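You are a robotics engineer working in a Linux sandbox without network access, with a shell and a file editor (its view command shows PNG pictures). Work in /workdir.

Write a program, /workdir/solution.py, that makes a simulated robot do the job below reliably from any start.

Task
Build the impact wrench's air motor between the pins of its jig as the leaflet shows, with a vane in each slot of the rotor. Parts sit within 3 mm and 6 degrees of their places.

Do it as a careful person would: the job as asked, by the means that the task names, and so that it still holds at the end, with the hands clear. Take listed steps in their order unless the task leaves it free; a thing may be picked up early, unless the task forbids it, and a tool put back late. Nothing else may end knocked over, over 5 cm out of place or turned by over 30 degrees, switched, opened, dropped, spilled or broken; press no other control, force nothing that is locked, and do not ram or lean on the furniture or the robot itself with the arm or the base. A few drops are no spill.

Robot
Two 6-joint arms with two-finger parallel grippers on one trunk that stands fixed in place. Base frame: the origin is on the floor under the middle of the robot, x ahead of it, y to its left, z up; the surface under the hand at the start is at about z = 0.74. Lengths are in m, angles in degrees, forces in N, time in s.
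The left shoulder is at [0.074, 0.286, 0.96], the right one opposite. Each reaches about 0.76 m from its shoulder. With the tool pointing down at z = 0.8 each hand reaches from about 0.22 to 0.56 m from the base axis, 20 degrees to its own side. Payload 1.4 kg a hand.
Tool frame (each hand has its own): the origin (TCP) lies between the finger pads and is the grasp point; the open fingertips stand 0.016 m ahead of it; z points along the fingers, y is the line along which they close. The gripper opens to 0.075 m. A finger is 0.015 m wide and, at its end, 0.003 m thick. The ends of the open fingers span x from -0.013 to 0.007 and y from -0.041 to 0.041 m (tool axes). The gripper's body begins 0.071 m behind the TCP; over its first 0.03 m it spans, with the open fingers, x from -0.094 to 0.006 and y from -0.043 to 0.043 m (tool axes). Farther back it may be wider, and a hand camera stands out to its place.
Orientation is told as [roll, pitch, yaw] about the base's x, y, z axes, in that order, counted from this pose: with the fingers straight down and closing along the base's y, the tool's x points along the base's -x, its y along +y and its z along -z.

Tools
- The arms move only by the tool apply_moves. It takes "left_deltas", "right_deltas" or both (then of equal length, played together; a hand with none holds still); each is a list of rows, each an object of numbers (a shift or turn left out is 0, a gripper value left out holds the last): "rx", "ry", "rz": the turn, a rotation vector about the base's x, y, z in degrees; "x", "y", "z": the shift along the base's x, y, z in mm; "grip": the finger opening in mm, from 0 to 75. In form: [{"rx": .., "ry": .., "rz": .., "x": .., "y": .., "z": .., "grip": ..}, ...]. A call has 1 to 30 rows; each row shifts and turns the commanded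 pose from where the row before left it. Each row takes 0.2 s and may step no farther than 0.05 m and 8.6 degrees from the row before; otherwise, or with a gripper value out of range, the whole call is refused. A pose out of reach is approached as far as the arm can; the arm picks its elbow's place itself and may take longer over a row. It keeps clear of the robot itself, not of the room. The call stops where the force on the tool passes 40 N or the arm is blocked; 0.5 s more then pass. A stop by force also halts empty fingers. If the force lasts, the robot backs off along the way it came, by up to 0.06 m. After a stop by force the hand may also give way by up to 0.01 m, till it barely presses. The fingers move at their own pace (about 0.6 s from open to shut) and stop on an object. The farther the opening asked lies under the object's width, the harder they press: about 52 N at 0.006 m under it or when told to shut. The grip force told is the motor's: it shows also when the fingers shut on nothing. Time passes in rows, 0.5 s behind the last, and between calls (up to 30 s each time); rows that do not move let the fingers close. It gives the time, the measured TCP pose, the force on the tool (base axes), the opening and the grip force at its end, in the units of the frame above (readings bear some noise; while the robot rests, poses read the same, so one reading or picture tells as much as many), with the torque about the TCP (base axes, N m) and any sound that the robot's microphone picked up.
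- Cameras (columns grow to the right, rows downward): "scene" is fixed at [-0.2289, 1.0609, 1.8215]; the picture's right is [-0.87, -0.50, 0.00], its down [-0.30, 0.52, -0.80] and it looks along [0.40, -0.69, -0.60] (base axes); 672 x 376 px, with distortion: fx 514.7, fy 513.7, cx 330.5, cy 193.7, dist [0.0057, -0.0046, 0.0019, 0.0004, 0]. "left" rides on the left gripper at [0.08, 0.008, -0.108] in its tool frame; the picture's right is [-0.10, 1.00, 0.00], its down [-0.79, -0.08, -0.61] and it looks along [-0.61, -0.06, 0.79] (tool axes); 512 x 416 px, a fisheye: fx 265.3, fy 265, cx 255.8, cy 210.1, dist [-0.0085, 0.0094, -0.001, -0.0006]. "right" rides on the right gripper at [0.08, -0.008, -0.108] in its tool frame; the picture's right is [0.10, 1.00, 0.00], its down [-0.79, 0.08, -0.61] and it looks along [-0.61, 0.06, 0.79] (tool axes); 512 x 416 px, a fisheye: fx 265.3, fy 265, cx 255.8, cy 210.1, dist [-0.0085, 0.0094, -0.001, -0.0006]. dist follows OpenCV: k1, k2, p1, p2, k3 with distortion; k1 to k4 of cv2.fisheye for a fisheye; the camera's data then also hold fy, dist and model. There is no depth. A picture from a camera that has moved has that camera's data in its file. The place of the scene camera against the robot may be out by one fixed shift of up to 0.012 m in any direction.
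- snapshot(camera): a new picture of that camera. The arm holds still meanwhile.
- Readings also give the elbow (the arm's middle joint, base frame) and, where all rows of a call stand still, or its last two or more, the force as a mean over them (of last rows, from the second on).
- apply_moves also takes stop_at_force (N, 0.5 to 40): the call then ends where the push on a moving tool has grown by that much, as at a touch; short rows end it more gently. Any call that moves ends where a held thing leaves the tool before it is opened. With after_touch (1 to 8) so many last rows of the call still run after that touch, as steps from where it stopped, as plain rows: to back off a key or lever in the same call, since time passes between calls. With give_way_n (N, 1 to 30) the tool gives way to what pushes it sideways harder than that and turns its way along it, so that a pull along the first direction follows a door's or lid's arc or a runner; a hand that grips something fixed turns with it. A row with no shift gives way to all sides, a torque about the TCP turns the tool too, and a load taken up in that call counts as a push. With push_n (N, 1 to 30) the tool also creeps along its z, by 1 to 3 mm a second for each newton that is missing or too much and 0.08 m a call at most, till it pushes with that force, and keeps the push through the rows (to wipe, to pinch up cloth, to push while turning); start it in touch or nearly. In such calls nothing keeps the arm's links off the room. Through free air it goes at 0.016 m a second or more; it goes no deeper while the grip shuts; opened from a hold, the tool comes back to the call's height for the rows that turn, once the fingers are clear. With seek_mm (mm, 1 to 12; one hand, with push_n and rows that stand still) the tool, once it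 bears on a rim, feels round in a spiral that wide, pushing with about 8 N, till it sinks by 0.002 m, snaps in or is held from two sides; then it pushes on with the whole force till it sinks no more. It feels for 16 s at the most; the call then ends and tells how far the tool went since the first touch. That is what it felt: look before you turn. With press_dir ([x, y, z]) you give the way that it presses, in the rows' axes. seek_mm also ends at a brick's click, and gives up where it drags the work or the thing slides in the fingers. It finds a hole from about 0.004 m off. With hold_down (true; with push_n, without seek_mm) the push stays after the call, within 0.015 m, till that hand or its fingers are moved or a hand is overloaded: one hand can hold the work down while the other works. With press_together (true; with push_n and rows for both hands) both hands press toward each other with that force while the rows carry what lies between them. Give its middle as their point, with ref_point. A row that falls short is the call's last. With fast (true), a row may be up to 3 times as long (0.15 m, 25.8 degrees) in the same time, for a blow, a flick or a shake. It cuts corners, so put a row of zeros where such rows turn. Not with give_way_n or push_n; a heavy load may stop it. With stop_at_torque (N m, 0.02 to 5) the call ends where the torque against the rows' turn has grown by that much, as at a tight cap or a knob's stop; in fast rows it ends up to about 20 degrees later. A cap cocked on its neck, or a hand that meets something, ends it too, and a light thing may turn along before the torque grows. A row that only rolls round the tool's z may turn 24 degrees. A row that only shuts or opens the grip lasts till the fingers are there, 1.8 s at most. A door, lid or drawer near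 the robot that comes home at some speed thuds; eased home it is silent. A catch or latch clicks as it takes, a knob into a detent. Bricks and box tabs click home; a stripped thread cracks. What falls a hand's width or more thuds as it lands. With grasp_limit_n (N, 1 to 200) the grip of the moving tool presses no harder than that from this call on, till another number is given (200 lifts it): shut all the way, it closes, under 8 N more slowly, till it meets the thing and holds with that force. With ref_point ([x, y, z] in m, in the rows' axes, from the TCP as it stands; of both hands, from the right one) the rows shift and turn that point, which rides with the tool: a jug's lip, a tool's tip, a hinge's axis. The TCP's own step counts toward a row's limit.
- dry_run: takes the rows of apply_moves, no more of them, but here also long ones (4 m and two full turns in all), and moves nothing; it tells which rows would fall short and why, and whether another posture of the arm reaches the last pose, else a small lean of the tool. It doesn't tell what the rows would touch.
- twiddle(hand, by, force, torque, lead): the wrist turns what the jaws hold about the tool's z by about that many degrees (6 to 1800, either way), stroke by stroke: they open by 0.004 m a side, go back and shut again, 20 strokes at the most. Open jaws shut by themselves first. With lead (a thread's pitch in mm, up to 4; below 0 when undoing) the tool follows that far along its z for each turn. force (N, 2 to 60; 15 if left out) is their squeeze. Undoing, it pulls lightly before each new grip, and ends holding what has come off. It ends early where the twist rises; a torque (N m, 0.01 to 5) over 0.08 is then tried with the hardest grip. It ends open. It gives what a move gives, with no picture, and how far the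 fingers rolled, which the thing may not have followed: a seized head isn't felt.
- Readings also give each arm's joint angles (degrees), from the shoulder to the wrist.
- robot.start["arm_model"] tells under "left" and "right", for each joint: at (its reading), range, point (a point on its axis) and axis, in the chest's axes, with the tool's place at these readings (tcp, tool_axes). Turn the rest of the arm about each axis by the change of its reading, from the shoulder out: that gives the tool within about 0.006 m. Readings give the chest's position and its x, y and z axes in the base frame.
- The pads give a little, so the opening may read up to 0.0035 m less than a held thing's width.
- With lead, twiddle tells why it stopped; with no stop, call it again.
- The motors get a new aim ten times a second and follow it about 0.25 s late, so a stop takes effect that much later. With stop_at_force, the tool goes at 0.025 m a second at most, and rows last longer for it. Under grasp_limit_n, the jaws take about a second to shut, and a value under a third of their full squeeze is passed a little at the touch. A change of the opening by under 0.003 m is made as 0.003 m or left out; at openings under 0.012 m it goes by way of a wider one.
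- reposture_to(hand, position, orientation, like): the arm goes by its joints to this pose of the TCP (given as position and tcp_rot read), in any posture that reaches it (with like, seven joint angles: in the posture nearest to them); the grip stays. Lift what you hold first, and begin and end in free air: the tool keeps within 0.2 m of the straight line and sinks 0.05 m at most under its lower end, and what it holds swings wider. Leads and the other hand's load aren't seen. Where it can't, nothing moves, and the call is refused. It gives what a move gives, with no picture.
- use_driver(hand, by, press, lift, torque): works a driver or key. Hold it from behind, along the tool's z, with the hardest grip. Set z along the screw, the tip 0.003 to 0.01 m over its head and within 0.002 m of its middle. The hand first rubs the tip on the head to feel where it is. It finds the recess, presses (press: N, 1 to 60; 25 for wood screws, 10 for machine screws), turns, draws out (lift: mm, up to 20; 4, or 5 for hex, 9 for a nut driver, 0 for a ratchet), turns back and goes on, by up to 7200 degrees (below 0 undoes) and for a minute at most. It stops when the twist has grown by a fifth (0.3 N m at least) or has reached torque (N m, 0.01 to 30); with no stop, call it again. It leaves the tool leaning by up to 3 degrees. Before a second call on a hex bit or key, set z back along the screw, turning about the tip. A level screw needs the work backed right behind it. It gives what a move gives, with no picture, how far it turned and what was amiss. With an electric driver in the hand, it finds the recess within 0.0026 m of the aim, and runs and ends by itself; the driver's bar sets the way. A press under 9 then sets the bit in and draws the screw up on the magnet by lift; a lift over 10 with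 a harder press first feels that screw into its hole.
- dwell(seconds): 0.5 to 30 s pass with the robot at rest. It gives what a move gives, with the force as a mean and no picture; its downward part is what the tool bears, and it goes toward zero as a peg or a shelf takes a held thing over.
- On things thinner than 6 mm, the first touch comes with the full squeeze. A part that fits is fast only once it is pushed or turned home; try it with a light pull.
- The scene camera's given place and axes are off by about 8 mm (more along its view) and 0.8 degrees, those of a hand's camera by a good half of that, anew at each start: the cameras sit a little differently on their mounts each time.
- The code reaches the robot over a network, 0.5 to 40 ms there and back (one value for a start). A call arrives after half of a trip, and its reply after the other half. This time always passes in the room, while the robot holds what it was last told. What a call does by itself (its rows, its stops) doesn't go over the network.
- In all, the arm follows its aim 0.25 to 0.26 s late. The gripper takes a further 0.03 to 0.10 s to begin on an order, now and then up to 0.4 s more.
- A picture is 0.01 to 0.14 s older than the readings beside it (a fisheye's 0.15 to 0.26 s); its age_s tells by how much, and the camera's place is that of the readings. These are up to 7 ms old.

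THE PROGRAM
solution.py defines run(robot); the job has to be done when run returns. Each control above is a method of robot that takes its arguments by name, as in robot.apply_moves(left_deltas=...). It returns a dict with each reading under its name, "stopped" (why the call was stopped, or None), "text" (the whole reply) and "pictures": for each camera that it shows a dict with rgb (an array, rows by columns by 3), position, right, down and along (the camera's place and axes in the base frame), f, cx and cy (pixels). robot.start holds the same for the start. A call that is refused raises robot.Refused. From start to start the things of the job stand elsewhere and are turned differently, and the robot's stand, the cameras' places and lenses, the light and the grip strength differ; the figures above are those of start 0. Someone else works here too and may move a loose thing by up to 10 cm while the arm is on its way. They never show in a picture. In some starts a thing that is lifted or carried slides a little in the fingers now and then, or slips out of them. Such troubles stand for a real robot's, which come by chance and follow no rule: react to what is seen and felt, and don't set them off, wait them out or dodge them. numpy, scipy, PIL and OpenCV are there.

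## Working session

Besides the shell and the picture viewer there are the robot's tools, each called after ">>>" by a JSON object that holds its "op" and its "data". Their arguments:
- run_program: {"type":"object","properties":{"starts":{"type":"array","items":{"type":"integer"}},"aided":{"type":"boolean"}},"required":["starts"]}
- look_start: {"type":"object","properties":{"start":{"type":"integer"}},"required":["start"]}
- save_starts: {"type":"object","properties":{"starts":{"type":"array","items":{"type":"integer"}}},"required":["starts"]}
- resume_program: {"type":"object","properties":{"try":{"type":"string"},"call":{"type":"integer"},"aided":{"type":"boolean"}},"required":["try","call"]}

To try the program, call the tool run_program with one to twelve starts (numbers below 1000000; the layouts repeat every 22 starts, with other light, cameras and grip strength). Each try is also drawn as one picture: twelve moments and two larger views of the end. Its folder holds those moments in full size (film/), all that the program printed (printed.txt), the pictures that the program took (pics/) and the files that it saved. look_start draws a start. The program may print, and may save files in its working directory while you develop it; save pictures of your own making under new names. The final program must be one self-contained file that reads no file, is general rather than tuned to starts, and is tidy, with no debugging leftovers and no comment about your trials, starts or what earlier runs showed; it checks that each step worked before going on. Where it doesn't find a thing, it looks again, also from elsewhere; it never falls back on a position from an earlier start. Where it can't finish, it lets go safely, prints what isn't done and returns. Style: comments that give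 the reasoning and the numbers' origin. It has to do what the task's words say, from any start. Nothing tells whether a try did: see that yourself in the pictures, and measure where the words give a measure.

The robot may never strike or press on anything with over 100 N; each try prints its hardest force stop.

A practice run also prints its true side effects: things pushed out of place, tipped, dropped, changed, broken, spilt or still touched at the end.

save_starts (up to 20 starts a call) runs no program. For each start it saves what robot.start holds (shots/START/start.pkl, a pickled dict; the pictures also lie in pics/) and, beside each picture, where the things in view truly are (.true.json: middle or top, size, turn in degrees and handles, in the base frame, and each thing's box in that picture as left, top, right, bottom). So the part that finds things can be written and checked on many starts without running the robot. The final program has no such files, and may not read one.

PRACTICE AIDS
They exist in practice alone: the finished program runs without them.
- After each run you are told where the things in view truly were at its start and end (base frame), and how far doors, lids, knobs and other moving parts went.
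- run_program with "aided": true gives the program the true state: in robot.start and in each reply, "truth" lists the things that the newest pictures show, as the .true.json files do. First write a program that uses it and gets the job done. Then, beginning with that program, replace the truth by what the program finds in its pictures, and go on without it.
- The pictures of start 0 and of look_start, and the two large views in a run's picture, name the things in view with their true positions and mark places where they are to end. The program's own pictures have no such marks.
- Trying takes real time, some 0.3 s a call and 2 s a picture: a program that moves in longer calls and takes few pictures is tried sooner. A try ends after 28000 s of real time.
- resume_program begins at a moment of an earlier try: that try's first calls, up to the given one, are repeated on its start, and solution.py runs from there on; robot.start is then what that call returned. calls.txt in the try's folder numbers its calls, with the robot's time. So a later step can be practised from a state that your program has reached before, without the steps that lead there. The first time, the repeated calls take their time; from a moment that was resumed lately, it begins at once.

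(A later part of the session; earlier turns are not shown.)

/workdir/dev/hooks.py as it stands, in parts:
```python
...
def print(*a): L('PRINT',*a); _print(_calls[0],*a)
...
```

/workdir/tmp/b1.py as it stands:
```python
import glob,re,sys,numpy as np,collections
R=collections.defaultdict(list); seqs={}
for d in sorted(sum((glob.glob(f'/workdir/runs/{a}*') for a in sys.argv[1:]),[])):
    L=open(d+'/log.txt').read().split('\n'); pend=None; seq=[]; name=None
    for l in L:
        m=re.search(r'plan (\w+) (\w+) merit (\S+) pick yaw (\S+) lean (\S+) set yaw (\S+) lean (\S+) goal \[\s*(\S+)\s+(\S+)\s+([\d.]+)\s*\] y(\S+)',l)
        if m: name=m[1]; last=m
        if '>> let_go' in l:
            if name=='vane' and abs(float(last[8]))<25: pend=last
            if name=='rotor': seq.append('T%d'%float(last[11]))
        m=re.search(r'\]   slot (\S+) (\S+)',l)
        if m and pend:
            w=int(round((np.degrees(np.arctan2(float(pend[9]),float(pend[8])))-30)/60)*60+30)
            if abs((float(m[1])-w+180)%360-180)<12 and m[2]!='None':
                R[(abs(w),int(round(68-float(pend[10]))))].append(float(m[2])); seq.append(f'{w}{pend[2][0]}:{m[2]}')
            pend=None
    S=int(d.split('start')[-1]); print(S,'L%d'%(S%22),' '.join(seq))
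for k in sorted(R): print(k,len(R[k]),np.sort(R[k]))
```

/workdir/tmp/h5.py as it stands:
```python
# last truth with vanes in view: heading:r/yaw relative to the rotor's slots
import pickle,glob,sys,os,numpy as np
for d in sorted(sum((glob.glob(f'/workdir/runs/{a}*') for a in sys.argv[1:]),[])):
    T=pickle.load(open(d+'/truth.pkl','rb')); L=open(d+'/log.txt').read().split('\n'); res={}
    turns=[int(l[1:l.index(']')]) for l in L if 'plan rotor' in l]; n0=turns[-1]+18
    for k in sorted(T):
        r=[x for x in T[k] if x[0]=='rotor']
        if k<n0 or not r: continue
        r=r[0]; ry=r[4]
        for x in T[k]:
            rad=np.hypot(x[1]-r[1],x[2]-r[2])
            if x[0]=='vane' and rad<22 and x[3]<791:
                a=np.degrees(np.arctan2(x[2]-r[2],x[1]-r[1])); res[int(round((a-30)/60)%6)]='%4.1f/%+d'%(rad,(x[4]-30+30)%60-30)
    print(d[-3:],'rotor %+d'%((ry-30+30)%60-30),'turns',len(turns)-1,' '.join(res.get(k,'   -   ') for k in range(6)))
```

>>> {"op": "run_program", "data": {"starts": [441,442,443,444,445,446,447,448,449,450], "aided": true}}

```text
start 441: the program ran to its end; ended at 755 s after 552 calls; force stops 0; side effects: none; picture: runs/058_start441/film.png
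truly, at the start (base frame, m): black end plate middle [0.428, 0.088, 0.746], turned 80.0 degrees; motor cylinder middle [0.523, 0.197, 0.76], turned 137.0 degrees; slotted rotor middle [0.617, -0.073, 0.776], turned 3.0 degrees; bronze end plate middle [0.435, 0.272, 0.746], turned -178.0 degrees; fibre vane middle [0.436, -0.084, 0.764], turned -79.0 degrees; fibre vane middle [0.48, -0.076, 0.764], turned -79.0 degrees; fibre vane middle [0.443, -0.118, 0.764], turned -79.0 degrees; fibre vane middle [0.487, -0.11, 0.764], turned -79.0 degrees; fibre vane middle [0.449, -0.153, 0.764], turned -79.0 degrees; fibre vane middle [0.493, -0.144, 0.764], turned -79.0 degrees; chisel grease pot middle [0.396, -0.287, 0.76], turned -90.0 degrees; care kit tray middle [0.231, -0.382, 0.752], turned -90.0 degrees; vane rack middle [0.505, -0.107, 0.749], turned -79.0 degrees; red pot lid middle [0.398, -0.377, 0.745], turned 90.0 degrees; spare motor brush middle [0.471, -0.327, 0.754], turned -90.0 degrees; spare motor brush middle [0.471, -0.387, 0.754], turned -90.0 degrees
truly, at the end (base frame, m): black end plate middle [0.551, 0.055, 0.762], turned 90.0 degrees; motor cylinder middle [0.551, 0.055, 0.788], turned -90.0 degrees; slotted rotor middle [0.551, 0.055, 0.793], turned -29.0 degrees; bronze end plate middle [0.551, 0.055, 0.814], turned 90.0 degrees; care kit tray middle [0.231, -0.382, 0.752], turned -90.0 degrees; small oil bottle middle [0.396, -0.457, 0.783], turned -90.0 degrees; red pot lid middle [0.398, -0.377, 0.745], turned 90.0 degrees; steel planet gear middle [0.416, 0.404, 0.746], turned -90.0 degrees; chisel grease pot middle [0.396, -0.287, 0.76], turned -90.0 degrees; steel planet gear middle [0.416, 0.456, 0.746], turned -90.0 degrees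; steel planet gear middle [0.416, 0.508, 0.746], turned -90.0 degrees; spare motor brush middle [0.471, -0.387, 0.754], turned -90.0 degrees; spare motor brush middle [0.471, -0.327, 0.754], turned -90.0 degrees; small ball bearing middle [0.471, 0.455, 0.744], turned -90.0 degrees; steel planet gear middle [0.416, 0.56, 0.746], turned -90.0 degrees; bronze planet gear middle [0.471, 0.503, 0.745], turned -90.0 degrees
113 the rotor is not where it was; looking again
552 the air motor is built

start 442: the program ran to its end; ended at 617 s after 473 calls; force stops 0; side effects: none; picture: runs/058_start442/film.png
truly, at the start (base frame, m): black end plate middle [0.356, 0.16, 0.746], turned 86.0 degrees; motor cylinder middle [0.492, 0.245, 0.76], turned -131.0 degrees; slotted rotor middle [0.475, -0.11, 0.783], turned -90.0 degrees; bronze end plate middle [0.36, 0.012, 0.746], turned -54.0 degrees; fibre vane middle [0.365, -0.074, 0.764], turned -90.0 degrees; fibre vane middle [0.41, -0.075, 0.764], turned -90.0 degrees; fibre vane middle [0.364, -0.109, 0.764], turned -90.0 degrees; fibre vane middle [0.409, -0.11, 0.764], turned -90.0 degrees; fibre vane middle [0.364, -0.144, 0.764], turned -90.0 degrees; fibre vane middle [0.409, -0.145, 0.764], turned -90.0 degrees; vane rack middle [0.427, -0.11, 0.749], turned -90.0 degrees; chisel grease pot middle [0.346, -0.287, 0.76], turned -90.0 degrees; spare motor brush middle [0.421, -0.327, 0.754], turned -90.0 degrees; care kit tray middle [0.181, -0.382, 0.752], turned -90.0 degrees; red pot lid middle [0.348, -0.377, 0.745], turned 90.0 degrees; spare motor brush middle [0.421, -0.387, 0.754], turned -90.0 degrees
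truly, at the end (base frame, m): black end plate middle [0.501, 0.055, 0.762], turned 90.0 degrees; motor cylinder middle [0.501, 0.055, 0.788], turned -90.0 degrees; slotted rotor middle [0.501, 0.055, 0.793], turned -29.0 degrees; bronze end plate middle [0.501, 0.055, 0.814], turned -90.0 degrees; small oil bottle middle [0.346, -0.457, 0.783], turned -90.0 degrees; care kit tray middle [0.181, -0.382, 0.752], turned -90.0 degrees; red pot lid middle [0.348, -0.377, 0.745], turned 90.0 degrees; chisel grease pot middle [0.346, -0.287, 0.76], turned -90.0 degrees; spare motor brush middle [0.421, -0.387, 0.754], turned -90.0 degrees; spare motor brush middle [0.421, -0.327, 0.754], turned -90.0 degrees; motor pinion middle [0.546, 0.398, 0.772], turned -90.0 degrees; shaft rack middle [0.546, 0.47, 0.753], turned -90.0 degrees; vane rack middle [0.427, -0.109, 0.749], turned -90.0 degrees
473 the air motor is built

start 443: the program ran to its end; ended at 656 s after 456 calls; force stops 0; side effects: none; picture: runs/058_start443/film.png
truly, at the start (base frame, m): black end plate middle [0.362, 0.206, 0.746], turned 124.0 degrees; motor cylinder middle [0.395, 0.04, 0.76], turned -20.0 degrees; slotted rotor middle [0.467, -0.163, 0.783], turned -101.0 degrees; bronze end plate middle [0.488, 0.123, 0.746], turned 51.0 degrees; fibre vane middle [0.364, -0.108, 0.764], turned -101.0 degrees; fibre vane middle [0.408, -0.116, 0.764], turned -101.0 degrees; fibre vane middle [0.358, -0.142, 0.764], turned -101.0 degrees; fibre vane middle [0.402, -0.151, 0.764], turned -101.0 degrees; fibre vane middle [0.351, -0.177, 0.764], turned -101.0 degrees; fibre vane middle [0.395, -0.185, 0.764], turned -101.0 degrees; chisel grease pot middle [0.346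, -0.337, 0.76], turned -90.0 degrees; vane rack middle [0.419, -0.154, 0.749], turned -101.0 degrees; spare motor brush middle [0.421, -0.377, 0.754], turned -90.0 degrees; red pot lid middle [0.348, -0.428, 0.745], turned 90.0 degrees; care kit tray middle [0.181, -0.432, 0.752], turned -90.0 degrees; spare motor brush middle [0.421, -0.437, 0.754], turned -90.0 degrees
truly, at the end (base frame, m): black end plate middle [0.501, 0.005, 0.762], turned 90.0 degrees; motor cylinder middle [0.501, 0.005, 0.788], turned -89.0 degrees; slotted rotor middle [0.501, 0.005, 0.793], turned -91.0 degrees; bronze end plate middle [0.501, 0.005, 0.814], turned 89.0 degrees; care kit tray middle [0.181, -0.432, 0.752], turned -90.0 degrees; chisel grease pot middle [0.346, -0.337, 0.76], turned -90.0 degrees; small oil bottle middle [0.346, -0.507, 0.783], turned -90.0 degrees; red pot lid middle [0.348, -0.428, 0.745], turned 90.0 degrees; steel planet gear middle [0.366, 0.406, 0.746], turned -90.0 degrees; steel planet gear middle [0.366, 0.354, 0.746], turned -90.0 degrees; steel planet gear middle [0.366, 0.458, 0.746], turned -90.0 degrees; spare motor brush middle [0.421, -0.377, 0.754], turned -90.0 degrees; spare motor brush middle [0.421, -0.437, 0.754], turned -90.0 degrees; steel planet gear middle [0.366, 0.51, 0.746], turned -90.0 degrees; small ball bearing middle [0.421, 0.405, 0.744], turned -90.0 degrees; bronze planet gear middle [0.421, 0.453, 0.745], turned -90.0 degrees
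31 the black end plate is not where it was; looking again
456 the air motor is built

start 444: the program ran to its end; ended at 932 s after 598 calls; force stops 0; side effects: none; picture: runs/058_start444/film.png
truly, at the start (base frame, m): black end plate middle [0.374, 0.202, 0.746], turned 17.0 degrees; motor cylinder middle [0.401, 0.053, 0.76], turned 63.0 degrees; slotted rotor middle [0.532, -0.167, 0.783], turned -103.0 degrees; bronze end plate middle [0.518, 0.139, 0.746], turned 116.0 degrees; fibre vane middle [0.432, -0.107, 0.764], turned -103.0 degrees; fibre vane middle [0.476, -0.118, 0.764], turned -103.0 degrees; fibre vane middle [0.424, -0.141, 0.764], turned -103.0 degrees; fibre vane middle [0.468, -0.152, 0.764], turned -103.0 degrees; fibre vane middle [0.416, -0.175, 0.764], turned -103.0 degrees; fibre vane middle [0.46, -0.186, 0.764], turned -103.0 degrees; chisel grease pot middle [0.346, -0.337, 0.76], turned -90.0 degrees; vane rack middle [0.485, -0.156, 0.749], turned -103.0 degrees; spare motor brush middle [0.421, -0.377, 0.754], turned -90.0 degrees; red pot lid middle [0.348, -0.428, 0.745], turned 90.0 degrees; spare motor brush middle [0.421, -0.437, 0.754], turned -90.0 degrees; care kit tray middle [0.181, -0.432, 0.752], turned -90.0 degrees
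truly, at the end (base frame, m): black end plate middle [0.501, 0.005, 0.762], turned -90.0 degrees; motor cylinder middle [0.501, 0.005, 0.788], turned -90.0 degrees; slotted rotor middle [0.501, 0.005, 0.793], turned -150.0 degrees; bronze end plate middle [0.501, 0.005, 0.814], turned 90.0 degrees; chisel grease pot middle [0.346, -0.337, 0.76], turned -90.0 degrees; care kit tray middle [0.181, -0.432, 0.752], turned -90.0 degrees; red pot lid middle [0.348, -0.428, 0.745], turned 90.0 degrees; small oil bottle middle [0.346, -0.507, 0.783], turned -90.0 degrees; spare motor brush middle [0.421, -0.377, 0.754], turned -90.0 degrees; spare motor brush middle [0.421, -0.437, 0.754], turned -90.0 degrees; motor pinion middle [0.546, 0.348, 0.772], turned -90.0 degrees; shaft rack middle [0.546, 0.42, 0.753], turned -90.0 degrees; vane rack middle [0.479, -0.155, 0.749], turned -104.0 degrees
116 the rotor has slipped from the fingers; looking again
377 the vane is not where it was; looking again
598 the air motor is built

start 445: the program ran to its end; ended at 704 s after 485 calls; force stops 0; side effects: none; picture: runs/058_start445/film.png
truly, at the start (base frame, m): black end plate middle [0.393, 0.077, 0.746], turned 154.0 degrees; motor cylinder middle [0.301, 0.023, 0.76], turned 131.0 degrees; slotted rotor middle [0.44, -0.135, 0.783], turned -105.0 degrees; bronze end plate middle [0.366, 0.207, 0.746], turned 127.0 degrees; fibre vane middle [0.341, -0.074, 0.764], turned -105.0 degrees; fibre vane middle [0.385, -0.085, 0.764], turned -105.0 degrees; fibre vane middle [0.332, -0.107, 0.764], turned -105.0 degrees; fibre vane middle [0.376, -0.119, 0.764], turned -105.0 degrees; fibre vane middle [0.324, -0.141, 0.764], turned -105.0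 degrees; fibre vane middle [0.367, -0.153, 0.764], turned -105.0 degrees; chisel grease pot middle [0.296, -0.337, 0.76], turned -90.0 degrees; vane rack middle [0.393, -0.123, 0.749], turned -105.0 degrees; spare motor brush middle [0.371, -0.378, 0.754], turned -90.0 degrees; red pot lid middle [0.298, -0.428, 0.745], turned 90.0 degrees; spare motor brush middle [0.371, -0.438, 0.754], turned -90.0 degrees; care kit tray middle [0.131, -0.432, 0.752], turned -90.0 degrees
truly, at the end (base frame, m): black end plate middle [0.451, 0.005, 0.762], turned -91.0 degrees; motor cylinder middle [0.451, 0.005, 0.788], turned -90.0 degrees; slotted rotor middle [0.451, 0.005, 0.793], turned -90.0 degrees; bronze end plate middle [0.451, 0.005, 0.814], turned -90.0 degrees; chisel grease pot middle [0.296, -0.337, 0.76], turned -90.0 degrees; red pot lid middle [0.298, -0.428, 0.745], turned 90.0 degrees; small oil bottle middle [0.296, -0.507, 0.783], turned -90.0 degrees; steel planet gear middle [0.316, 0.406, 0.746], turned -90.0 degrees; steel planet gear middle [0.316, 0.354, 0.746], turned -90.0 degrees; steel planet gear middle [0.316, 0.458, 0.746], turned -90.0 degrees; spare motor brush middle [0.371, -0.378, 0.754], turned -90.0 degrees; spare motor brush middle [0.371, -0.438, 0.754], turned -90.0 degrees; small ball bearing middle [0.371, 0.405, 0.744], turned -90.0 degrees; steel planet gear middle [0.316, 0.51, 0.746], turned -90.0 degrees; bronze planet gear middle [0.371, 0.453, 0.745], turned -90.0 degrees; care kit tray middle [0.131, -0.432, 0.752], turned -90.0 degrees
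485 the air motor is built

start 446: the program ran to its end; ended at 756 s after 560 calls; force stops 0; side effects: none; picture: runs/058_start446/film.png
truly, at the start (base frame, m): black end plate middle [0.419, 0.079, 0.746], turned 63.0 degrees; motor cylinder middle [0.593, 0.223, 0.76], turned 70.0 degrees; slotted rotor middle [0.546, -0.083, 0.783], turned -87.0 degrees; bronze end plate middle [0.497, 0.2, 0.746], turned 15.0 degrees; fibre vane middle [0.433, -0.054, 0.764], turned -87.0 degrees; fibre vane middle [0.478, -0.051, 0.764], turned -87.0 degrees; fibre vane middle [0.435, -0.089, 0.764], turned -87.0 degrees; fibre vane middle [0.48, -0.086, 0.764], turned -87.0 degrees; fibre vane middle [0.437, -0.124, 0.764], turned -87.0 degrees; fibre vane middle [0.482, -0.121, 0.764], turned -87.0 degrees; chisel grease pot middle [0.396, -0.287, 0.76], turned -90.0 degrees; vane rack middle [0.498, -0.085, 0.749], turned -87.0 degrees; care kit tray middle [0.231, -0.382, 0.752], turned -90.0 degrees; spare motor brush middle [0.471, -0.327, 0.754], turned -90.0 degrees; red pot lid middle [0.398, -0.377, 0.745], turned 90.0 degrees; spare motor brush middle [0.471, -0.387, 0.754], turned -90.0 degrees
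truly, at the end (base frame, m): black end plate middle [0.551, 0.055, 0.762], turned 90.0 degrees; motor cylinder middle [0.551, 0.055, 0.788], turned -91.0 degrees; slotted rotor middle [0.551, 0.055, 0.793], turned -149.0 degrees; bronze end plate middle [0.551, 0.055, 0.814], turned -90.0 degrees; care kit tray middle [0.231, -0.382, 0.752], turned -90.0 degrees; small oil bottle middle [0.396, -0.457, 0.783], turned -90.0 degrees; red pot lid middle [0.398, -0.377, 0.745], turned 90.0 degrees; chisel grease pot middle [0.396, -0.287, 0.76], turned -90.0 degrees; steel planet gear middle [0.416, 0.456, 0.746], turned -90.0 degrees; steel planet gear middle [0.416, 0.508, 0.746], turned -90.0 degrees; spare motor brush middle [0.471, -0.387, 0.754], turned -90.0 degrees; spare motor brush middle [0.471, -0.327, 0.754], turned -90.0 degrees; small ball bearing middle [0.471, 0.455, 0.744], turned -90.0 degrees; steel planet gear middle [0.416, 0.56, 0.746], turned -90.0 degrees; bronze planet gear middle [0.471, 0.503, 0.745], turned -90.0 degrees; bronze planet gear middle [0.471, 0.555, 0.745], turned -90.0 degrees
479 the bronze end plate is not where it was; looking again
560 the air motor is built

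start 447: the program ran to its end; ended at 848 s after 573 calls; force stops 0; side effects: none; picture: runs/058_start447/film.png
truly, at the start (base frame, m): black end plate middle [0.434, 0.062, 0.746], turned 62.0 degrees; motor cylinder middle [0.385, -0.106, 0.76], turned 159.0 degrees; slotted rotor middle [0.642, -0.142, 0.767], turned -37.0 degrees; bronze end plate middle [0.592, 0.179, 0.746], turned 27.0 degrees; fibre vane middle [0.453, -0.105, 0.764], turned -90.0 degrees; fibre vane middle [0.498, -0.105, 0.764], turned -90.0 degrees; fibre vane middle [0.453, -0.14, 0.764], turned -90.0 degrees; fibre vane middle [0.498, -0.14, 0.764], turned -90.0 degrees; fibre vane middle [0.453, -0.175, 0.764], turned -90.0 degrees; fibre vane middle [0.498, -0.175, 0.764], turned -90.0 degrees; chisel grease pot middle [0.396, -0.337, 0.76], turned -90.0 degrees; vane rack middle [0.516, -0.14, 0.749], turned -90.0 degrees; spare motor brush middle [0.471, -0.377, 0.754], turned -90.0 degrees; care kit tray middle [0.231, -0.432, 0.752], turned -90.0 degrees; red pot lid middle [0.398, -0.428, 0.745], turned 90.0 degrees; spare motor brush middle [0.471, -0.437, 0.754], turned -90.0 degrees
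truly, at the end (base frame, m): black end plate middle [0.551, 0.005, 0.762], turned 90.0 degrees; motor cylinder middle [0.551, 0.005, 0.788], turned -90.0 degrees; slotted rotor middle [0.551, 0.005, 0.793], turned -91.0 degrees; bronze end plate middle [0.551, 0.005, 0.814], turned -90.0 degrees; care kit tray middle [0.231, -0.432, 0.752], turned -90.0 degrees; chisel grease pot middle [0.396, -0.337, 0.76], turned -90.0 degrees; small oil bottle middle [0.396, -0.507, 0.783], turned -90.0 degrees; red pot lid middle [0.398, -0.428, 0.745], turned 90.0 degrees; spare motor brush middle [0.471, -0.377, 0.754], turned -90.0 degrees; spare motor brush middle [0.471, -0.437, 0.754], turned -90.0 degrees; motor pinion middle [0.596, 0.348, 0.772], turned -90.0 degrees; shaft rack middle [0.596, 0.42, 0.753], turned -90.0 degrees; vane rack middle [0.515, -0.14, 0.749], turned -90.0 degrees
78 the cylinder is not where it was; looking again
573 the air motor is built

start 448: the program ran to its end; ended at 635 s after 468 calls; force stops 0; side effects: none; picture: runs/058_start448/film.png
truly, at the start (base frame, m): black end plate middle [0.489, 0.315, 0.746], turned 33.0 degrees; motor cylinder middle [0.365, 0.066, 0.76], turned 154.0 degrees; slotted rotor middle [0.457, -0.091, 0.783], turned -90.0 degrees; bronze end plate middle [0.485, 0.202, 0.746], turned -103.0 degrees; fibre vane middle [0.345, -0.056, 0.764], turned -90.0 degrees; fibre vane middle [0.39, -0.056, 0.764], turned -90.0 degrees; fibre vane middle [0.346, -0.091, 0.764], turned -90.0 degrees; fibre vane middle [0.391, -0.091, 0.764], turned -90.0 degrees; fibre vane middle [0.346, -0.126, 0.764], turned -90.0 degrees; fibre vane middle [0.391, -0.126, 0.764], turned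 -90.0 degrees; vane rack middle [0.409, -0.091, 0.749], turned -90.0 degrees; chisel grease pot middle [0.346, -0.287, 0.76], turned -90.0 degrees; spare motor brush middle [0.421, -0.327, 0.754], turned -90.0 degrees; care kit tray middle [0.181, -0.382, 0.752], turned -90.0 degrees; red pot lid middle [0.348, -0.377, 0.745], turned 90.0 degrees; steel planet gear middle [0.366, 0.404, 0.746], turned -90.0 degrees
truly, at the end (base frame, m): black end plate middle [0.501, 0.055, 0.762], turned -90.0 degrees; motor cylinder middle [0.501, 0.055, 0.788], turned -90.0 degrees; slotted rotor middle [0.501, 0.055, 0.793], turned -28.0 degrees; bronze end plate middle [0.501, 0.055, 0.814], turned -91.0 degrees; small oil bottle middle [0.346, -0.457, 0.783], turned -90.0 degrees; red pot lid middle [0.348, -0.377, 0.745], turned 90.0 degrees; care kit tray middle [0.181, -0.382, 0.752], turned -90.0 degrees; steel planet gear middle [0.366, 0.404, 0.746], turned -90.0 degrees; steel planet gear middle [0.366, 0.456, 0.746], turned -90.0 degrees; chisel grease pot middle [0.346, -0.287, 0.76], turned -90.0 degrees; steel planet gear middle [0.366, 0.508, 0.746], turned -90.0 degrees; spare motor brush middle [0.421, -0.387, 0.754], turned -90.0 degrees; spare motor brush middle [0.421, -0.327, 0.754], turned -90.0 degrees; small ball bearing middle [0.421, 0.455, 0.744], turned -90.0 degrees; bronze planet gear middle [0.421, 0.503, 0.745], turned -90.0 degrees; bronze planet gear middle [0.421, 0.555, 0.745], turned -90.0 degrees
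468 the air motor is built

start 449: the program ran to its end; ended at 627 s after 458 calls; force stops 0; side effects: none; picture: runs/058_start449/film.png
truly, at the start (base frame, m): black end plate middle [0.387, 0.239, 0.746], turned -80.0 degrees; motor cylinder middle [0.516, 0.159, 0.76], turned 85.0 degrees; slotted rotor middle [0.565, -0.124, 0.776], turned 24.0 degrees; bronze end plate middle [0.35, -0.019, 0.746], turned -115.0 degrees; fibre vane middle [0.363, -0.13, 0.764], turned -92.0 degrees; fibre vane middle [0.408, -0.131, 0.764], turned -92.0 degrees; fibre vane middle [0.362, -0.165, 0.764], turned -92.0 degrees; fibre vane middle [0.407, -0.166, 0.764], turned -92.0 degrees; fibre vane middle [0.361, -0.2, 0.764], turned -92.0 degrees; fibre vane middle [0.406, -0.201, 0.764], turned -92.0 degrees; chisel grease pot middle [0.346, -0.337, 0.76], turned -90.0 degrees; vane rack middle [0.425, -0.167, 0.749], turned -92.0 degrees; spare motor brush middle [0.421, -0.377, 0.754], turned -90.0 degrees; red pot lid middle [0.348, -0.428, 0.745], turned 90.0 degrees; spare motor brush middle [0.421, -0.437, 0.754], turned -90.0 degrees; care kit tray middle [0.181, -0.432, 0.752], turned -90.0 degrees
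truly, at the end (base frame, m): black end plate middle [0.501, 0.005, 0.762], turned -90.0 degrees; motor cylinder middle [0.501, 0.005, 0.788], turned -90.0 degrees; slotted rotor middle [0.501, 0.005, 0.793], turned 91.0 degrees; bronze end plate middle [0.501, 0.005, 0.814], turned -90.0 degrees; care kit tray middle [0.181, -0.432, 0.752], turned -90.0 degrees; chisel grease pot middle [0.346, -0.337, 0.76], turned -90.0 degrees; small oil bottle middle [0.346, -0.507, 0.783], turned -90.0 degrees; red pot lid middle [0.348, -0.428, 0.745], turned 90.0 degrees; steel planet gear middle [0.366, 0.354, 0.746], turned -90.0 degrees; spare motor brush middle [0.421, -0.377, 0.754], turned -90.0 degrees; spare motor brush middle [0.421, -0.437, 0.754], turned -90.0 degrees; small ball bearing middle [0.421, 0.405, 0.744], turned -90.0 degrees; knurled nut middle [0.476, 0.44, 0.749], turned 90.0 degrees; black planet carrier middle [0.546, 0.412, 0.773], turned -90.0 degrees; output carrier middle [0.546, 0.488, 0.774], turned -90.0 degrees; motor pinion middle [0.546, 0.348, 0.772], turned -90.0 degrees
458 the air motor is built

start 450: the program ran to its end; ended at 633 s after 461 calls; force stops 0; side effects: none; picture: runs/058_start450/film.png
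truly, at the start (base frame, m): black end plate middle [0.452, 0.106, 0.746], turned -25.0 degrees; motor cylinder middle [0.428, 0.211, 0.76], turned 117.0 degrees; slotted rotor middle [0.524, -0.21, 0.783], turned -100.0 degrees; bronze end plate middle [0.542, 0.159, 0.746], turned -121.0 degrees; fibre vane middle [0.42, -0.157, 0.764], turned -100.0 degrees; fibre vane middle [0.465, -0.164, 0.764], turned -100.0 degrees; fibre vane middle [0.414, -0.191, 0.764], turned -100.0 degrees; fibre vane middle [0.459, -0.199, 0.764], turned -100.0 degrees; fibre vane middle [0.409, -0.226, 0.764], turned -100.0 degrees; fibre vane middle [0.453, -0.233, 0.764], turned -100.0 degrees; chisel grease pot middle [0.346, -0.387, 0.76], turned -90.0 degrees; vane rack middle [0.477, -0.202, 0.749], turned -100.0 degrees; spare motor brush middle [0.421, -0.427, 0.754], turned -90.0 degrees; red pot lid middle [0.348, -0.478, 0.745], turned 90.0 degrees; care kit tray middle [0.181, -0.482, 0.752], turned -90.0 degrees; spare motor brush middle [0.421, -0.487, 0.754], turned -90.0 degrees
truly, at the end (base frame, m): black end plate middle [0.501, -0.045, 0.762], turned -90.0 degrees; motor cylinder middle [0.501, -0.045, 0.788], turned -90.0 degrees; slotted rotor middle [0.501, -0.045, 0.793], turned -91.0 degrees; bronze end plate middle [0.501, -0.045, 0.814], turned -90.0 degrees; chisel grease pot middle [0.346, -0.387, 0.76], turned -90.0 degrees; care kit tray middle [0.181, -0.482, 0.752], turned -90.0 degrees; steel planet gear middle [0.366, 0.408, 0.746], turned -90.0 degrees; steel planet gear middle [0.366, 0.356, 0.746], turned -90.0 degrees; red pot lid middle [0.348, -0.478, 0.745], turned 90.0 degrees; steel planet gear middle [0.366, 0.304, 0.746],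 turned -90.0 degrees; small oil bottle middle [0.346, -0.557, 0.783], turned -90.0 degrees; spare motor brush middle [0.421, -0.427, 0.754], turned -90.0 degrees; bronze planet gear middle [0.421, 0.403, 0.745], turned -90.0 degrees; small ball bearing middle [0.421, 0.355, 0.744], turned -90.0 degrees; bronze planet gear middle [0.421, 0.455, 0.745], turned -90.0 degrees; spare motor brush middle [0.421, -0.487, 0.754], turned -90.0 degrees
461 the air motor is built
```

```bash
cd /workdir && python tmp/h5.py 058; python tmp/b1.py 058 | head -10; python dev/stat.py 058 | grep -v "^[0-9]* L"
```

```text
441 rotor +1 turns 2 12.5/+1 13.0/+2 11.7/+1 12.2/+3 13.0/+1 12.5/+1
442 rotor +1 turns 0 13.9/+1 12.0/+1 11.7/+1 13.9/+0 12.0/+1 12.5/+1
443 rotor -1 turns 0 12.5/-1 12.0/-1 11.7/-1 13.0/-1 12.0/-1 12.5/-1
444 rotor +0 turns 9 12.5/+0 12.0/+0 12.5/-1 11.7/+1 13.0/+0 12.5/+0
445 rotor +0 turns 0 12.5/+0 13.0/-1 11.7/+0 13.0/+0 13.0/-2 12.5/+0
446 rotor +1 turns 2 11.7/+1 12.0/+1 12.5/+1 13.0/+1 14.0/+1 11.7/-1
447 rotor -1 turns 3 13.9/+0 13.0/+1 12.5/-1 13.0/-1 13.0/+0 13.9/+1
448 rotor +2 turns 1 13.0/+1 13.0/+2 13.0/+2 13.0/+2 14.0/+1 12.1/+1
449 rotor +1 turns 1 11.7/+0 14.0/-1 13.4/+1 13.0/-1 12.0/+2 11.7/+1
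450 rotor -1 turns 0 12.5/-1 12.0/-1 11.7/-1 12.5/-2 14.0/+0 12.5/-2
441 L1 T30 -30l:0.8 150l:1.1 T-30 30l:0.2 -30l:-0.3 150l:0.8 -150l:1.3
442 L2 T30 30l:2.2 -30l:0.5 90l:0.1 -90r:0.4 150l:1.1 -150l:1.7
443 L3 T30 30r:0.2 -30l:0.1 90l:0.4 -90r:0.5 150l:1.2 -150l:1.3
444 L4 T155 T90 30r:0.7 -30r:0.5 90r:0.3 -90r:-0.2 150r:1.7 -150r:1.6 T90 T90
445 L5 T30 30l:1.3 -30l:-0.0 90l:2.6 -90l:1.3 150r:0.5 -150l:1.6
446 L6 T30 -30l:2.9 T-30 -30l:1.8 150l:1.2 T-90 30l:-0.1 -30l:-0.4 150l:0.8
447 L7 T112 T30 -30l:0.8 30r:0.3 150l:1.2 T-30 30r:2.1 150l:0.5 -150r:1.8
448 L8 T30 30l:0.2 -30l:-0.2 90l:-0.0 -90l:2.5 150l:1.8 -150l:1.7 T30 T30
449 L9 T30 30r:1.9 T90 30r:0.1 -30l:-0.3 -90r:0.6 150l:1.4 -150l:1.1
450 L10 T30 30r:-0.1 -30r:0.3 90r:0.6 -90r:1.8 150r:0.8 -150r:1.8
    113:the rotor is not where it was | 395:vane gripscore 0.39/61 | 552:the air motor is built
    279:vane gripscore 0.39/50 | 473:the air motor is built
    31:the black end plate is not where it was | 239:vane gripscore 0.34/61 | 278:vane gripscore 0.28/49 | 400:vane gripscore 0.38/53 | 456:the air motor is built
    116:STOP/SOUND apply_moves stopped in row 3 (right hand): the held thing left the tool; the commanded pose is now  | 116:the rotor has slipped from the fingers | 377:the vane is not where it was | 598:the air motor is built
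    200:(in) the vane bears on something | 215:(in) the vane bears on something | 451:(in) the hand doesn't bring the bronze end plate | 485:the air motor is built
    479:the bronze end plate is not where it was | 560:the air motor is built
    78:the cylinder is not where it was | 203:rotor slid1 [-2 0 4 7 -1 6] | 347:vane gripscore 0.37/50 | 573:the air motor is built
    331:vane gripscore 0.37/49 | 468:the air motor is built
    458:the air motor is built
    461:the air motor is built
```

```bash
cd /workdir && awk -F'[][]' '$2>=366 && $2<=378' runs/058_start444/log.txt | cut -c1-200; grep -n "find rack\|see rack" runs/058_start444/log.txt | cut -c1-140 | tail -22; echo; awk -F'[][]' '$2>=190 && $2<=232' runs/058_start445/log.txt | cut -c1-200
```

```text
[368] look right A tool [  2.    8.3 122.2] corr [ 0.   0.9 -0.4 -0.2  0.4  0.3] lag [-0.4  0.6 -0.2] open 12.9 
[368]   see_seated rotor True 0.78/180 [ 0.8 -0.9 27.9] y88.6 t0.0 moved [ 0.1  0.   0.  -0.   0.  -0.1]
[372] look left A tool [  1.3   1.3 118.2] corr [-0.  -0.1 -0.3  0.   0.1 -0.1] lag [1.4 1.4 0.5] open 19.1 
[372]   see_seated rotor True 0.79/182 [ 0.  -0.5 28.1] y87.8 t0.0 moved [-0.8  0.4  0.2 -0.  -0.  -0.8]
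[372]   slot 88 0.3
[372] STEP ['vane'] 4 
[372] plan vane right merit 133 pick yaw 75 lean 31 set yaw 30 lean 25 goal [10.3  5.4 42.6] y-150.0 t5.0 0.3s
[372] plan vane right merit 106 pick yaw 75 lean 41 set yaw -30 lean 35 goal [10.3 -6.5 48.6] y150.0 t5.0 0.2s
[372] plan vane right merit 83 pick yaw 75 lean 36 set yaw 90 lean 30 goal [ 0.  11.3 52.6] y-90.0 t5.0 0.1s
[372] plan vane right merit 88 pick yaw 75 lean 26 set yaw 90 lean 30 goal [  0.  -12.4  52.6] y-90.0 t5.0 0.2s
[372] plan vane right merit 65 pick yaw 75 lean 41 set yaw -30 lean 40 goal [-10.3   5.4  43.1] y150.0 t0.0 0.3s
[372] plan vane right merit 65 pick yaw 75 lean 36 set yaw 30 lean 35 goal [-10.3  -6.5  43.1] y-150.0 t0.0 0.5s
[372] plan vane right merit 87 pick yaw 75 lean 21 set yaw 88 lean 25 goal [ -0.4 -12.4  52.6] y-92.2 t5.0 0.3s
[372] >> close_on
[377] look right A tool [ -44.1 -145.2   80.7] corr [-3.8 17.1  2.   0.2  0.8 -2.6] lag [ 1.2 -2.1  1.7] open 23.9 
[377]   see rack False 0.33/256 [ -27.8 -148.7    1.9] y-106.6 t0.3 moved 
[377]   see vane False
[377] << TROUBLE close_on the vane is not where it was
[377] PRINT the vane is not where it was; looking again
[377] STEP ['vane'] 4 doubt
193:[241]   see rack True 0.62/297 [ -20.1 -162.8   -0.3] y-104.6 t1.1 moved [ 0.5 -1.5  0.1  0.1  0.  -0.2]
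195:[244]   see rack True 0.62/299 [ -19.9 -162.5   -0.3] y-104.5 t1.0 moved [ 0.2  0.3 -0.   0.   0.1  0.1]
250:[283]   see rack True 0.66/298 [ -22.1 -162.8    1.2] y-104.3 t0.2 moved [-2.2 -0.4  1.5 -0.2  0.9  0.2]
252:[286]   see rack True 0.64/279 [ -22.2 -162.3    1.2] y-104.2 t0.2 moved [-0.1  0.6 -0.1  0.   0.1  0. ]
254:[289]   see rack True 0.64/270 [ -21.6 -163.2    0.9] y-104.4 t0.5 moved [ 0.6 -0.9 -0.2  0.3  0.1 -0.2]
256:[292]   see rack True 0.62/271 [ -21.4 -163.9    1.4] y-104.6 t0.3 moved [ 0.1 -0.8  0.5 -0.2 -0.1 -0.2]
310:[329]   see rack True 0.70/278 [ -22.9 -161.1    0.2] y-104.9 t1.1 moved [-1.4  2.9 -1.2 -0.  -1.2 -0.4]
312:[332]   see rack True 0.69/264 [ -24.2 -159.2   -0.1] y-104.7 t1.1 moved [-1.4  1.9 -0.3 -0.   0.   0.2]
314:[335]   see rack True 0.66/254 [ -23.4 -160.4   -0.3] y-104.8 t0.8 moved [ 0.9 -1.2 -0.2  0.3  0.4 -0. ]
316:[338]   see rack True 0.67/255 [ -23.5 -160.6   -0.1] y-104.7 t0.8 moved [-0.1 -0.1  0.2 -0.1 -0.   0.1]
370:[377]   see rack False 0.33/256 [ -27.8 -148.7    1.9] y-106.6 t0.3 moved 
385:[415] find rack True [ -21.2 -160.7    2.3] y-104.1 t0.8 cpu 123
397:[419]   see rack True 0.70/163 [ -21.5 -161.3    0.8] y-104.5 t0.7 moved [-0.3 -0.6 -1.5 -1.  -0.6 -0.4]
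399:[422]   see rack True 0.66/162 [ -22.1 -159.5    0.5] y-104.3 t0.6 moved [-0.6  1.8 -0.3  0.1  0.1  0.2]
401:[425]   see rack True 0.65/166 [ -22.  -161.6    0.5] y-104.4 t0.8 moved [ 0.1 -2.1  0.   0.4 -0.2 -0.1]
451:[462]   see rack True 0.69/151 [ -22.4 -161.1    1.8] y-104.6 t1.2 moved [-0.4  0.4  1.3 -0.9 -0.3 -0.2]
453:[465]   see rack True 0.73/183 [ -22.3 -160.6    1.7] y-104.8 t1.2 moved [ 0.1  0.5 -0.1  0.1 -0.1 -0.2]
455:[468]   see rack True 0.70/181 [ -21.6 -162.8    1.4] y-105.1 t1.1 moved [ 0.7 -2.1 -0.3 -0.   0.1 -0.3]
457:[471]   see rack True 0.73/184 [ -21.4 -163.2    1.4] y-105.1 t1.1 moved [ 0.2 -0.4 -0.   0.  -0.   0. ]
505:[502]   see rack True 0.78/210 [ -22.7 -163.4    3.2] y-103.8 t0.6 moved [-1.3 -0.2  1.8  0.   0.8  1.2]
507:[505]   see rack True 0.77/204 [ -22.8 -163.6    3.1] y-103.9 t0.6 moved [-0.1 -0.3 -0.1  0.   0.1 -0.1]
509:[508]   see rack True 0.77/202 [ -23.2 -163.3    3.1] y-104.0 t0.5 moved [-0.4  0.4  0.   0.1 -0.1 -0.1]

[192] look left - tool [ -84.4 -156.4   49.2] corr [ 0.  0.  0. -0.  0. -0.] lag [ 0.6 -2.3  5.7] open 23.8 
[192]   see rack True 0.70/249 [ -60.5 -129.2   -0.4] y-104.4 t0.6 moved [-2.  -1.7  0.6  0.2 -0.  -0.4]
[193]   shut at 2.0
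[197]   grip 0.52/52 [-0.6 -0.  -1.6  0.   0.   0. ]
[197] look left A tool [ 13.3  -9.2 141.7] corr [-0.5 -0.2  0.1 -0.  -0.2 -0.2] lag [ 0.5 -1.6  3.4] open 2.0 held [12.3 -8.4 98.2] y-29.0 t4.5
[197] >> enter [  6.9 -12.   40. ] y-60.0 t5.0
[197] >> align [  6.9 -12.   43. ] y-60.0 t5.0
[200]   grip 0.44/33 [ 0.   0.2  0.   0.1  0.  -0. ]
[200] look left A tool [ 14.7  -7.7 117. ] corr [ 0.6  0.6  0.7 -0.1 -0.2  0.1] lag [ 0.9 -3.   5.3] open 2.0 held [13.4 -7.  73.5] y-28.4 t4.9
[200]   see_seated rotor True 0.84/160 [-0.4  0.3 28.2] y31.1 t0.1 moved [ 0.   0.1  0.2 -0.  -0.  -0.4]
[200]   miss [ 1.5  0.2  2.4 -0.3 -0.   0.5]
[200] << TROUBLE align the vane bears on something
[200] << TROUBLE enter the vane bears on something
[203]   grip 0.52/50 [-0.3 -0.1 -0.8 -0.   0.   0. ]
[203] look left A tool [ 12.7  -8.1 139.4] corr [-0.7  0.6 -0.3 -0.2 -0.4 -0.1] lag [ 0.3 -1.5  3.1] open 2.0 held [12.  -7.6 96.7] y-28.9 t4.1
[203] >> enter [  6.9 -12.   40. ] y-60.0 t5.0
[203] >> align [  6.9 -12.   43. ] y-60.0 t5.0
[206]   grip 0.44/26 [ 0.   0.1  0.   0.1  0.  -0. ]
[206] look left A tool [ 14.4  -7.6 113.8] corr [ 0.6  0.6 -0.  -0.1 -0.1  0. ] lag [ 0.3 -2.1  2.8] open 2.0 held [12.9 -6.7 71.1] y-28.9 t5.3
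[206]   see_seated rotor True 0.80/180 [-0.4  0.3 28.2] y31.2 t0.1 moved [-0.   0.   0.   0.   0.   0.1]
[206]   miss [ 1.1  0.2  0.  -0.1  0.4 -0.1]
[209]   grip 0.44/28 [ 0.  0.  0.  0.  0. -0.]
[209] look left A tool [ 13.1  -7.2 116. ] corr [ 0.7  0.8  0.3 -0.1 -0.1  0. ] lag [ 0.3 -2.2  4.6] open 2.0 held [12.  -6.2 73.3] y-28.9 t4.9
[209]   see_seated rotor True 0.81/172 [-0.3  0.4 28.2] y31.3 t0.1 moved [ 0.1  0.  -0.  -0.  -0.   0.1]
[209]   miss [-0.1  0.2  2.2  0.2 -0.  -0.1]
[212]   grip 0.43/28 [-0.  0.  0.  0.  0. -0.]
[212] look left A tool [ 12.9  -7.8 115.5] corr [ 0.4  0.5  0.5 -0.1 -0.1 -0. ] lag [ 0.4 -2.6  5. ] open 2.0 held [11.8 -6.9 72.8] y-28.9 t4.8
[212]   see_seated rotor True 0.81/180 [-0.3  0.3 28. ] y31.2 t0.0 moved [-0.  -0.1 -0.2  0.   0.  -0. ]
[212]   miss [ 0.  -0.5  1.8  0.  -0.2 -0.1]
[215]   grip 0.44/29 [-0. -0. -0.  0.  0. -0.]
[215] look left A tool [ 12.6  -8.1 115.7] corr [ 0.   0.2  0.5 -0.1 -0.2 -0.1] lag [ 0.4 -2.5  5.9] open 2.0 held [11.5 -7.2 73. ] y-29.0 t4.8
[215]   see_seated rotor True 0.80/160 [-0.5  0.3 28.1] y31.3 t0.0 moved [-0.2  0.   0.1 -0.  -0.   0.1]
[215]   miss [ 0.2 -0.8  1.9  0.1 -0.2 -0.3]
[215] << TROUBLE align the vane bears on something
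[215] << TROUBLE enter the vane bears on something
[219]   grip 0.47/50 [-0.2 -0.1 -0.5  0.   0.  -0. ]
[219] look left A tool [ 11.7  -7.9 133.5] corr [-0.9 -1.1 -0.1 -0.  -0.  -0.2] lag [-0.1  0.5 -2.2] open 2.0 held [10.6 -6.9 91.3] y-29.1 t4.9
[219] >> enter [  6.9 -12.   40. ] y-60.0 t5.0
[219] >> align [  6.9 -12.   43. ] y-60.0 t5.0
[222]   grip 0.43/30 [-0.  0.  0.  0.  0.  0.]
[222] look left A tool [ 14.6  -5.7 117. ] corr [ 0.7  0.5  0.7 -0.  -0.1  0. ] lag [0.  0.5 0.8] open 2.0 held [13.3 -5.1 74.8] y-28.2 t4.9
[222]   see_seated rotor True 0.81/181 [-0.2  0.2 28. ] y31.2 t0.0 moved [ 0.3 -0.1 -0.1  0.   0.  -0.1]
[222]   miss [ 0.3  1.9  3.8 -0.5 -0.1  0.5]
[225]   grip 0.43/26 [-0.  0. -0. -0. -0.  0.]
[225] look left A tool [ 13.8  -7.5 113.1] corr [ 0.7  0.5  0.7 -0.1 -0.1  0. ] lag [0.8 0.5 0.7] open 2.0 held [12.7 -6.6 70.8] y-28.6 t4.9
[225]   see_seated rotor True 0.80/160 [-0.4  0.3 28.2] y31.3 t0.0 moved [-0.1  0.1  0.2 -0.  -0.   0. ]
[225]   miss [ 1.   0.2 -0.2 -0.1 -0.1  0.1]
[225] >> lower [  6.9 -12.   33. ] y-60.0 t5.0
[228] look left A tool [ 13.1  -7.4 102.9] corr [ 1.   0.4  0.9 -0.1 -0.1  0. ] lag [ 0.7  0.5 -0.1] open 2.0 held [12.  -6.4 60.7] y-28.7 t5.0
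[228]   see_seated rotor True 0.79/160 [-0.4  0.2 28.2] y31.3 t0.0 moved [-0.  -0.1  0.1 -0.   0.   0.1]
[228]   miss [ 0.2  0.1 -0.5  0.1  0.   0. ]
[228] << lower -0.5
[228] >> seat [  6.9 -12.   27. ] y-60.0 t5.0
[228] >> lower [  6.9 -12.   27. ] y-60.0 t5.0
[231] look left A tool [12.6 -7.2 96.5] corr [ 0.8  0.4  0.8 -0.1 -0.1 -0.1] lag [ 0.3  0.8 -0.4] open 2.0 held [11.5 -6.2 54.3] y-28.7 t5.0
[231]   see_seated rotor True 0.80/169 [-0.4  0.2 28.2] y31.3 t0.1 moved [ 0.   0.  -0.   0.  -0.1 -0.1]
[231]   miss [-0.3  0.1 -1.   0.1  0.   0. ]
[231] << lower -1.0
[231] >> lower [ 5.2 -9.  14.5] y-60.0 t5.0
```

```bash
cd /workdir && cat > tmp/c1.py <<'EOF'
import glob,re,sys,numpy as np
R=[]
for d in sorted(sum((glob.glob(f'/workdir/runs/{a}*') for a in sys.argv[1:]),[])):
    try: L=open(d+'/log.txt').read().split('\n')
    except: continue
    for l in L:
        m=re.match(r'\[(\d+)\] look (\w+) A tool \[(.*?)\] corr \[(.*?)\] lag \[(.*?)\]',l)
        if m:
            t,c=np.array(m[3].split(),float),np.array(m[4].split(),float)
            R.append((np.linalg.norm(c[:3]),np.linalg.norm(c[3:]),np.hypot(*t[:2]),d[-12:],m[1],c))
a=np.array([r[:3] for r in R]); print(len(a),np.percentile(a[:,0],[50,90,99,99.9]),np.percentile(a[:,1],[50,90,99,99.9]))
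for r in sorted(R,key=lambda r:-r[0])[:25]: print('%.1f %.1f far %.0f'%r[:3],*r[3:])
EOF
python tmp/c1.py 04 05
```

```text
10253 [ 1.22474487  2.37907545  5.10290104 11.02117086] [0.3        0.58309519 1.21028746 2.39149901]
23.9 3.6 far 136 052_start353 188 [ 15.6  15.1 -10.1   1.2  -0.8   3.3]
21.8 3.0 far 140 052_start353 148 [15.6 12.6 -8.6  1.  -0.4  2.8]
19.8 1.9 far 136 058_start441 113 [12.4 13.5 -7.5  1.  -0.4  1.6]
17.6 2.7 far 152 058_start444 377 [-3.8 17.1  2.   0.2  0.8 -2.6]
15.7 1.8 far 141 042_start287 121 [10.2 11.7 -2.3  0.2 -0.1  1.8]
14.4 2.8 far 139 042_start287 115 [10.   6.6 -7.9  1.4 -1.   2.2]
13.8 3.2 far 143 044_start287 104 [10.7  7.9 -3.7  0.9 -0.6  3. ]
13.2 2.4 far 139 041_start287 121 [ 8.5  9.7 -2.6 -0.   0.1  2.4]
12.6 1.7 far 140 042_start287 118 [ 8.   9.4 -2.6  0.3 -0.2  1.7]
12.2 2.6 far 136 041_start287 118 [ 8.1  8.8 -2.6  0.5 -0.2  2.5]
11.2 2.9 far 214 042_start321 291 [-6.6 -4.   8.1 -2.4  1.1 -1.3]
10.5 2.4 far 143 041_start287 112 [ 8.   5.4 -4.2  0.8 -0.3  2.2]
10.0 2.4 far 212 042_start321 288 [-6.8 -4.   6.2 -1.7  1.  -1.4]
9.3 1.4 far 253 042_start287 278 [-4.1  8.3 -0.2 -1.3 -0.5  0.1]
8.8 1.5 far 222 042_start300 199 [-5.7 -5.7 -3.5  0.  -1.3 -0.7]
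8.6 2.2 far 212 042_start321 285 [-6.1 -3.9  4.6 -1.4  0.5 -1.6]
8.5 3.1 far 141 057_start439 100 [-1.9 -1.7 -8.1  1.7  0.5 -2.6]
8.4 0.6 far 244 044_start333 199 [-3.2 -6.1  4.8 -0.5  0.3 -0.1]
8.3 0.7 far 218 051_start355 539 [-4.  -5.4  4.9 -0.5  0.2 -0.5]
8.3 1.5 far 248 042_start293 394 [ 5.2 -4.4  4.7 -0.8  0.2  1.3]
8.1 1.8 far 143 042_start287 109 [ 6.6  3.8 -2.9  0.7 -0.5  1.6]
7.9 0.6 far 272 053_start372 593 [-3.3  6.2  3.7  0.4  0.2  0.4]
7.8 1.9 far 213 042_start321 282 [-5.5 -2.   5.1 -1.2  0.3 -1.5]
7.6 0.7 far 251 052_start353 227 [-2.1  3.9  6.2  0.6  0.2  0.2]
7.6 1.1 far 205 044_start334 183 [ 1.2 -6.1  4.4 -0.7  0.7  0.4]
```

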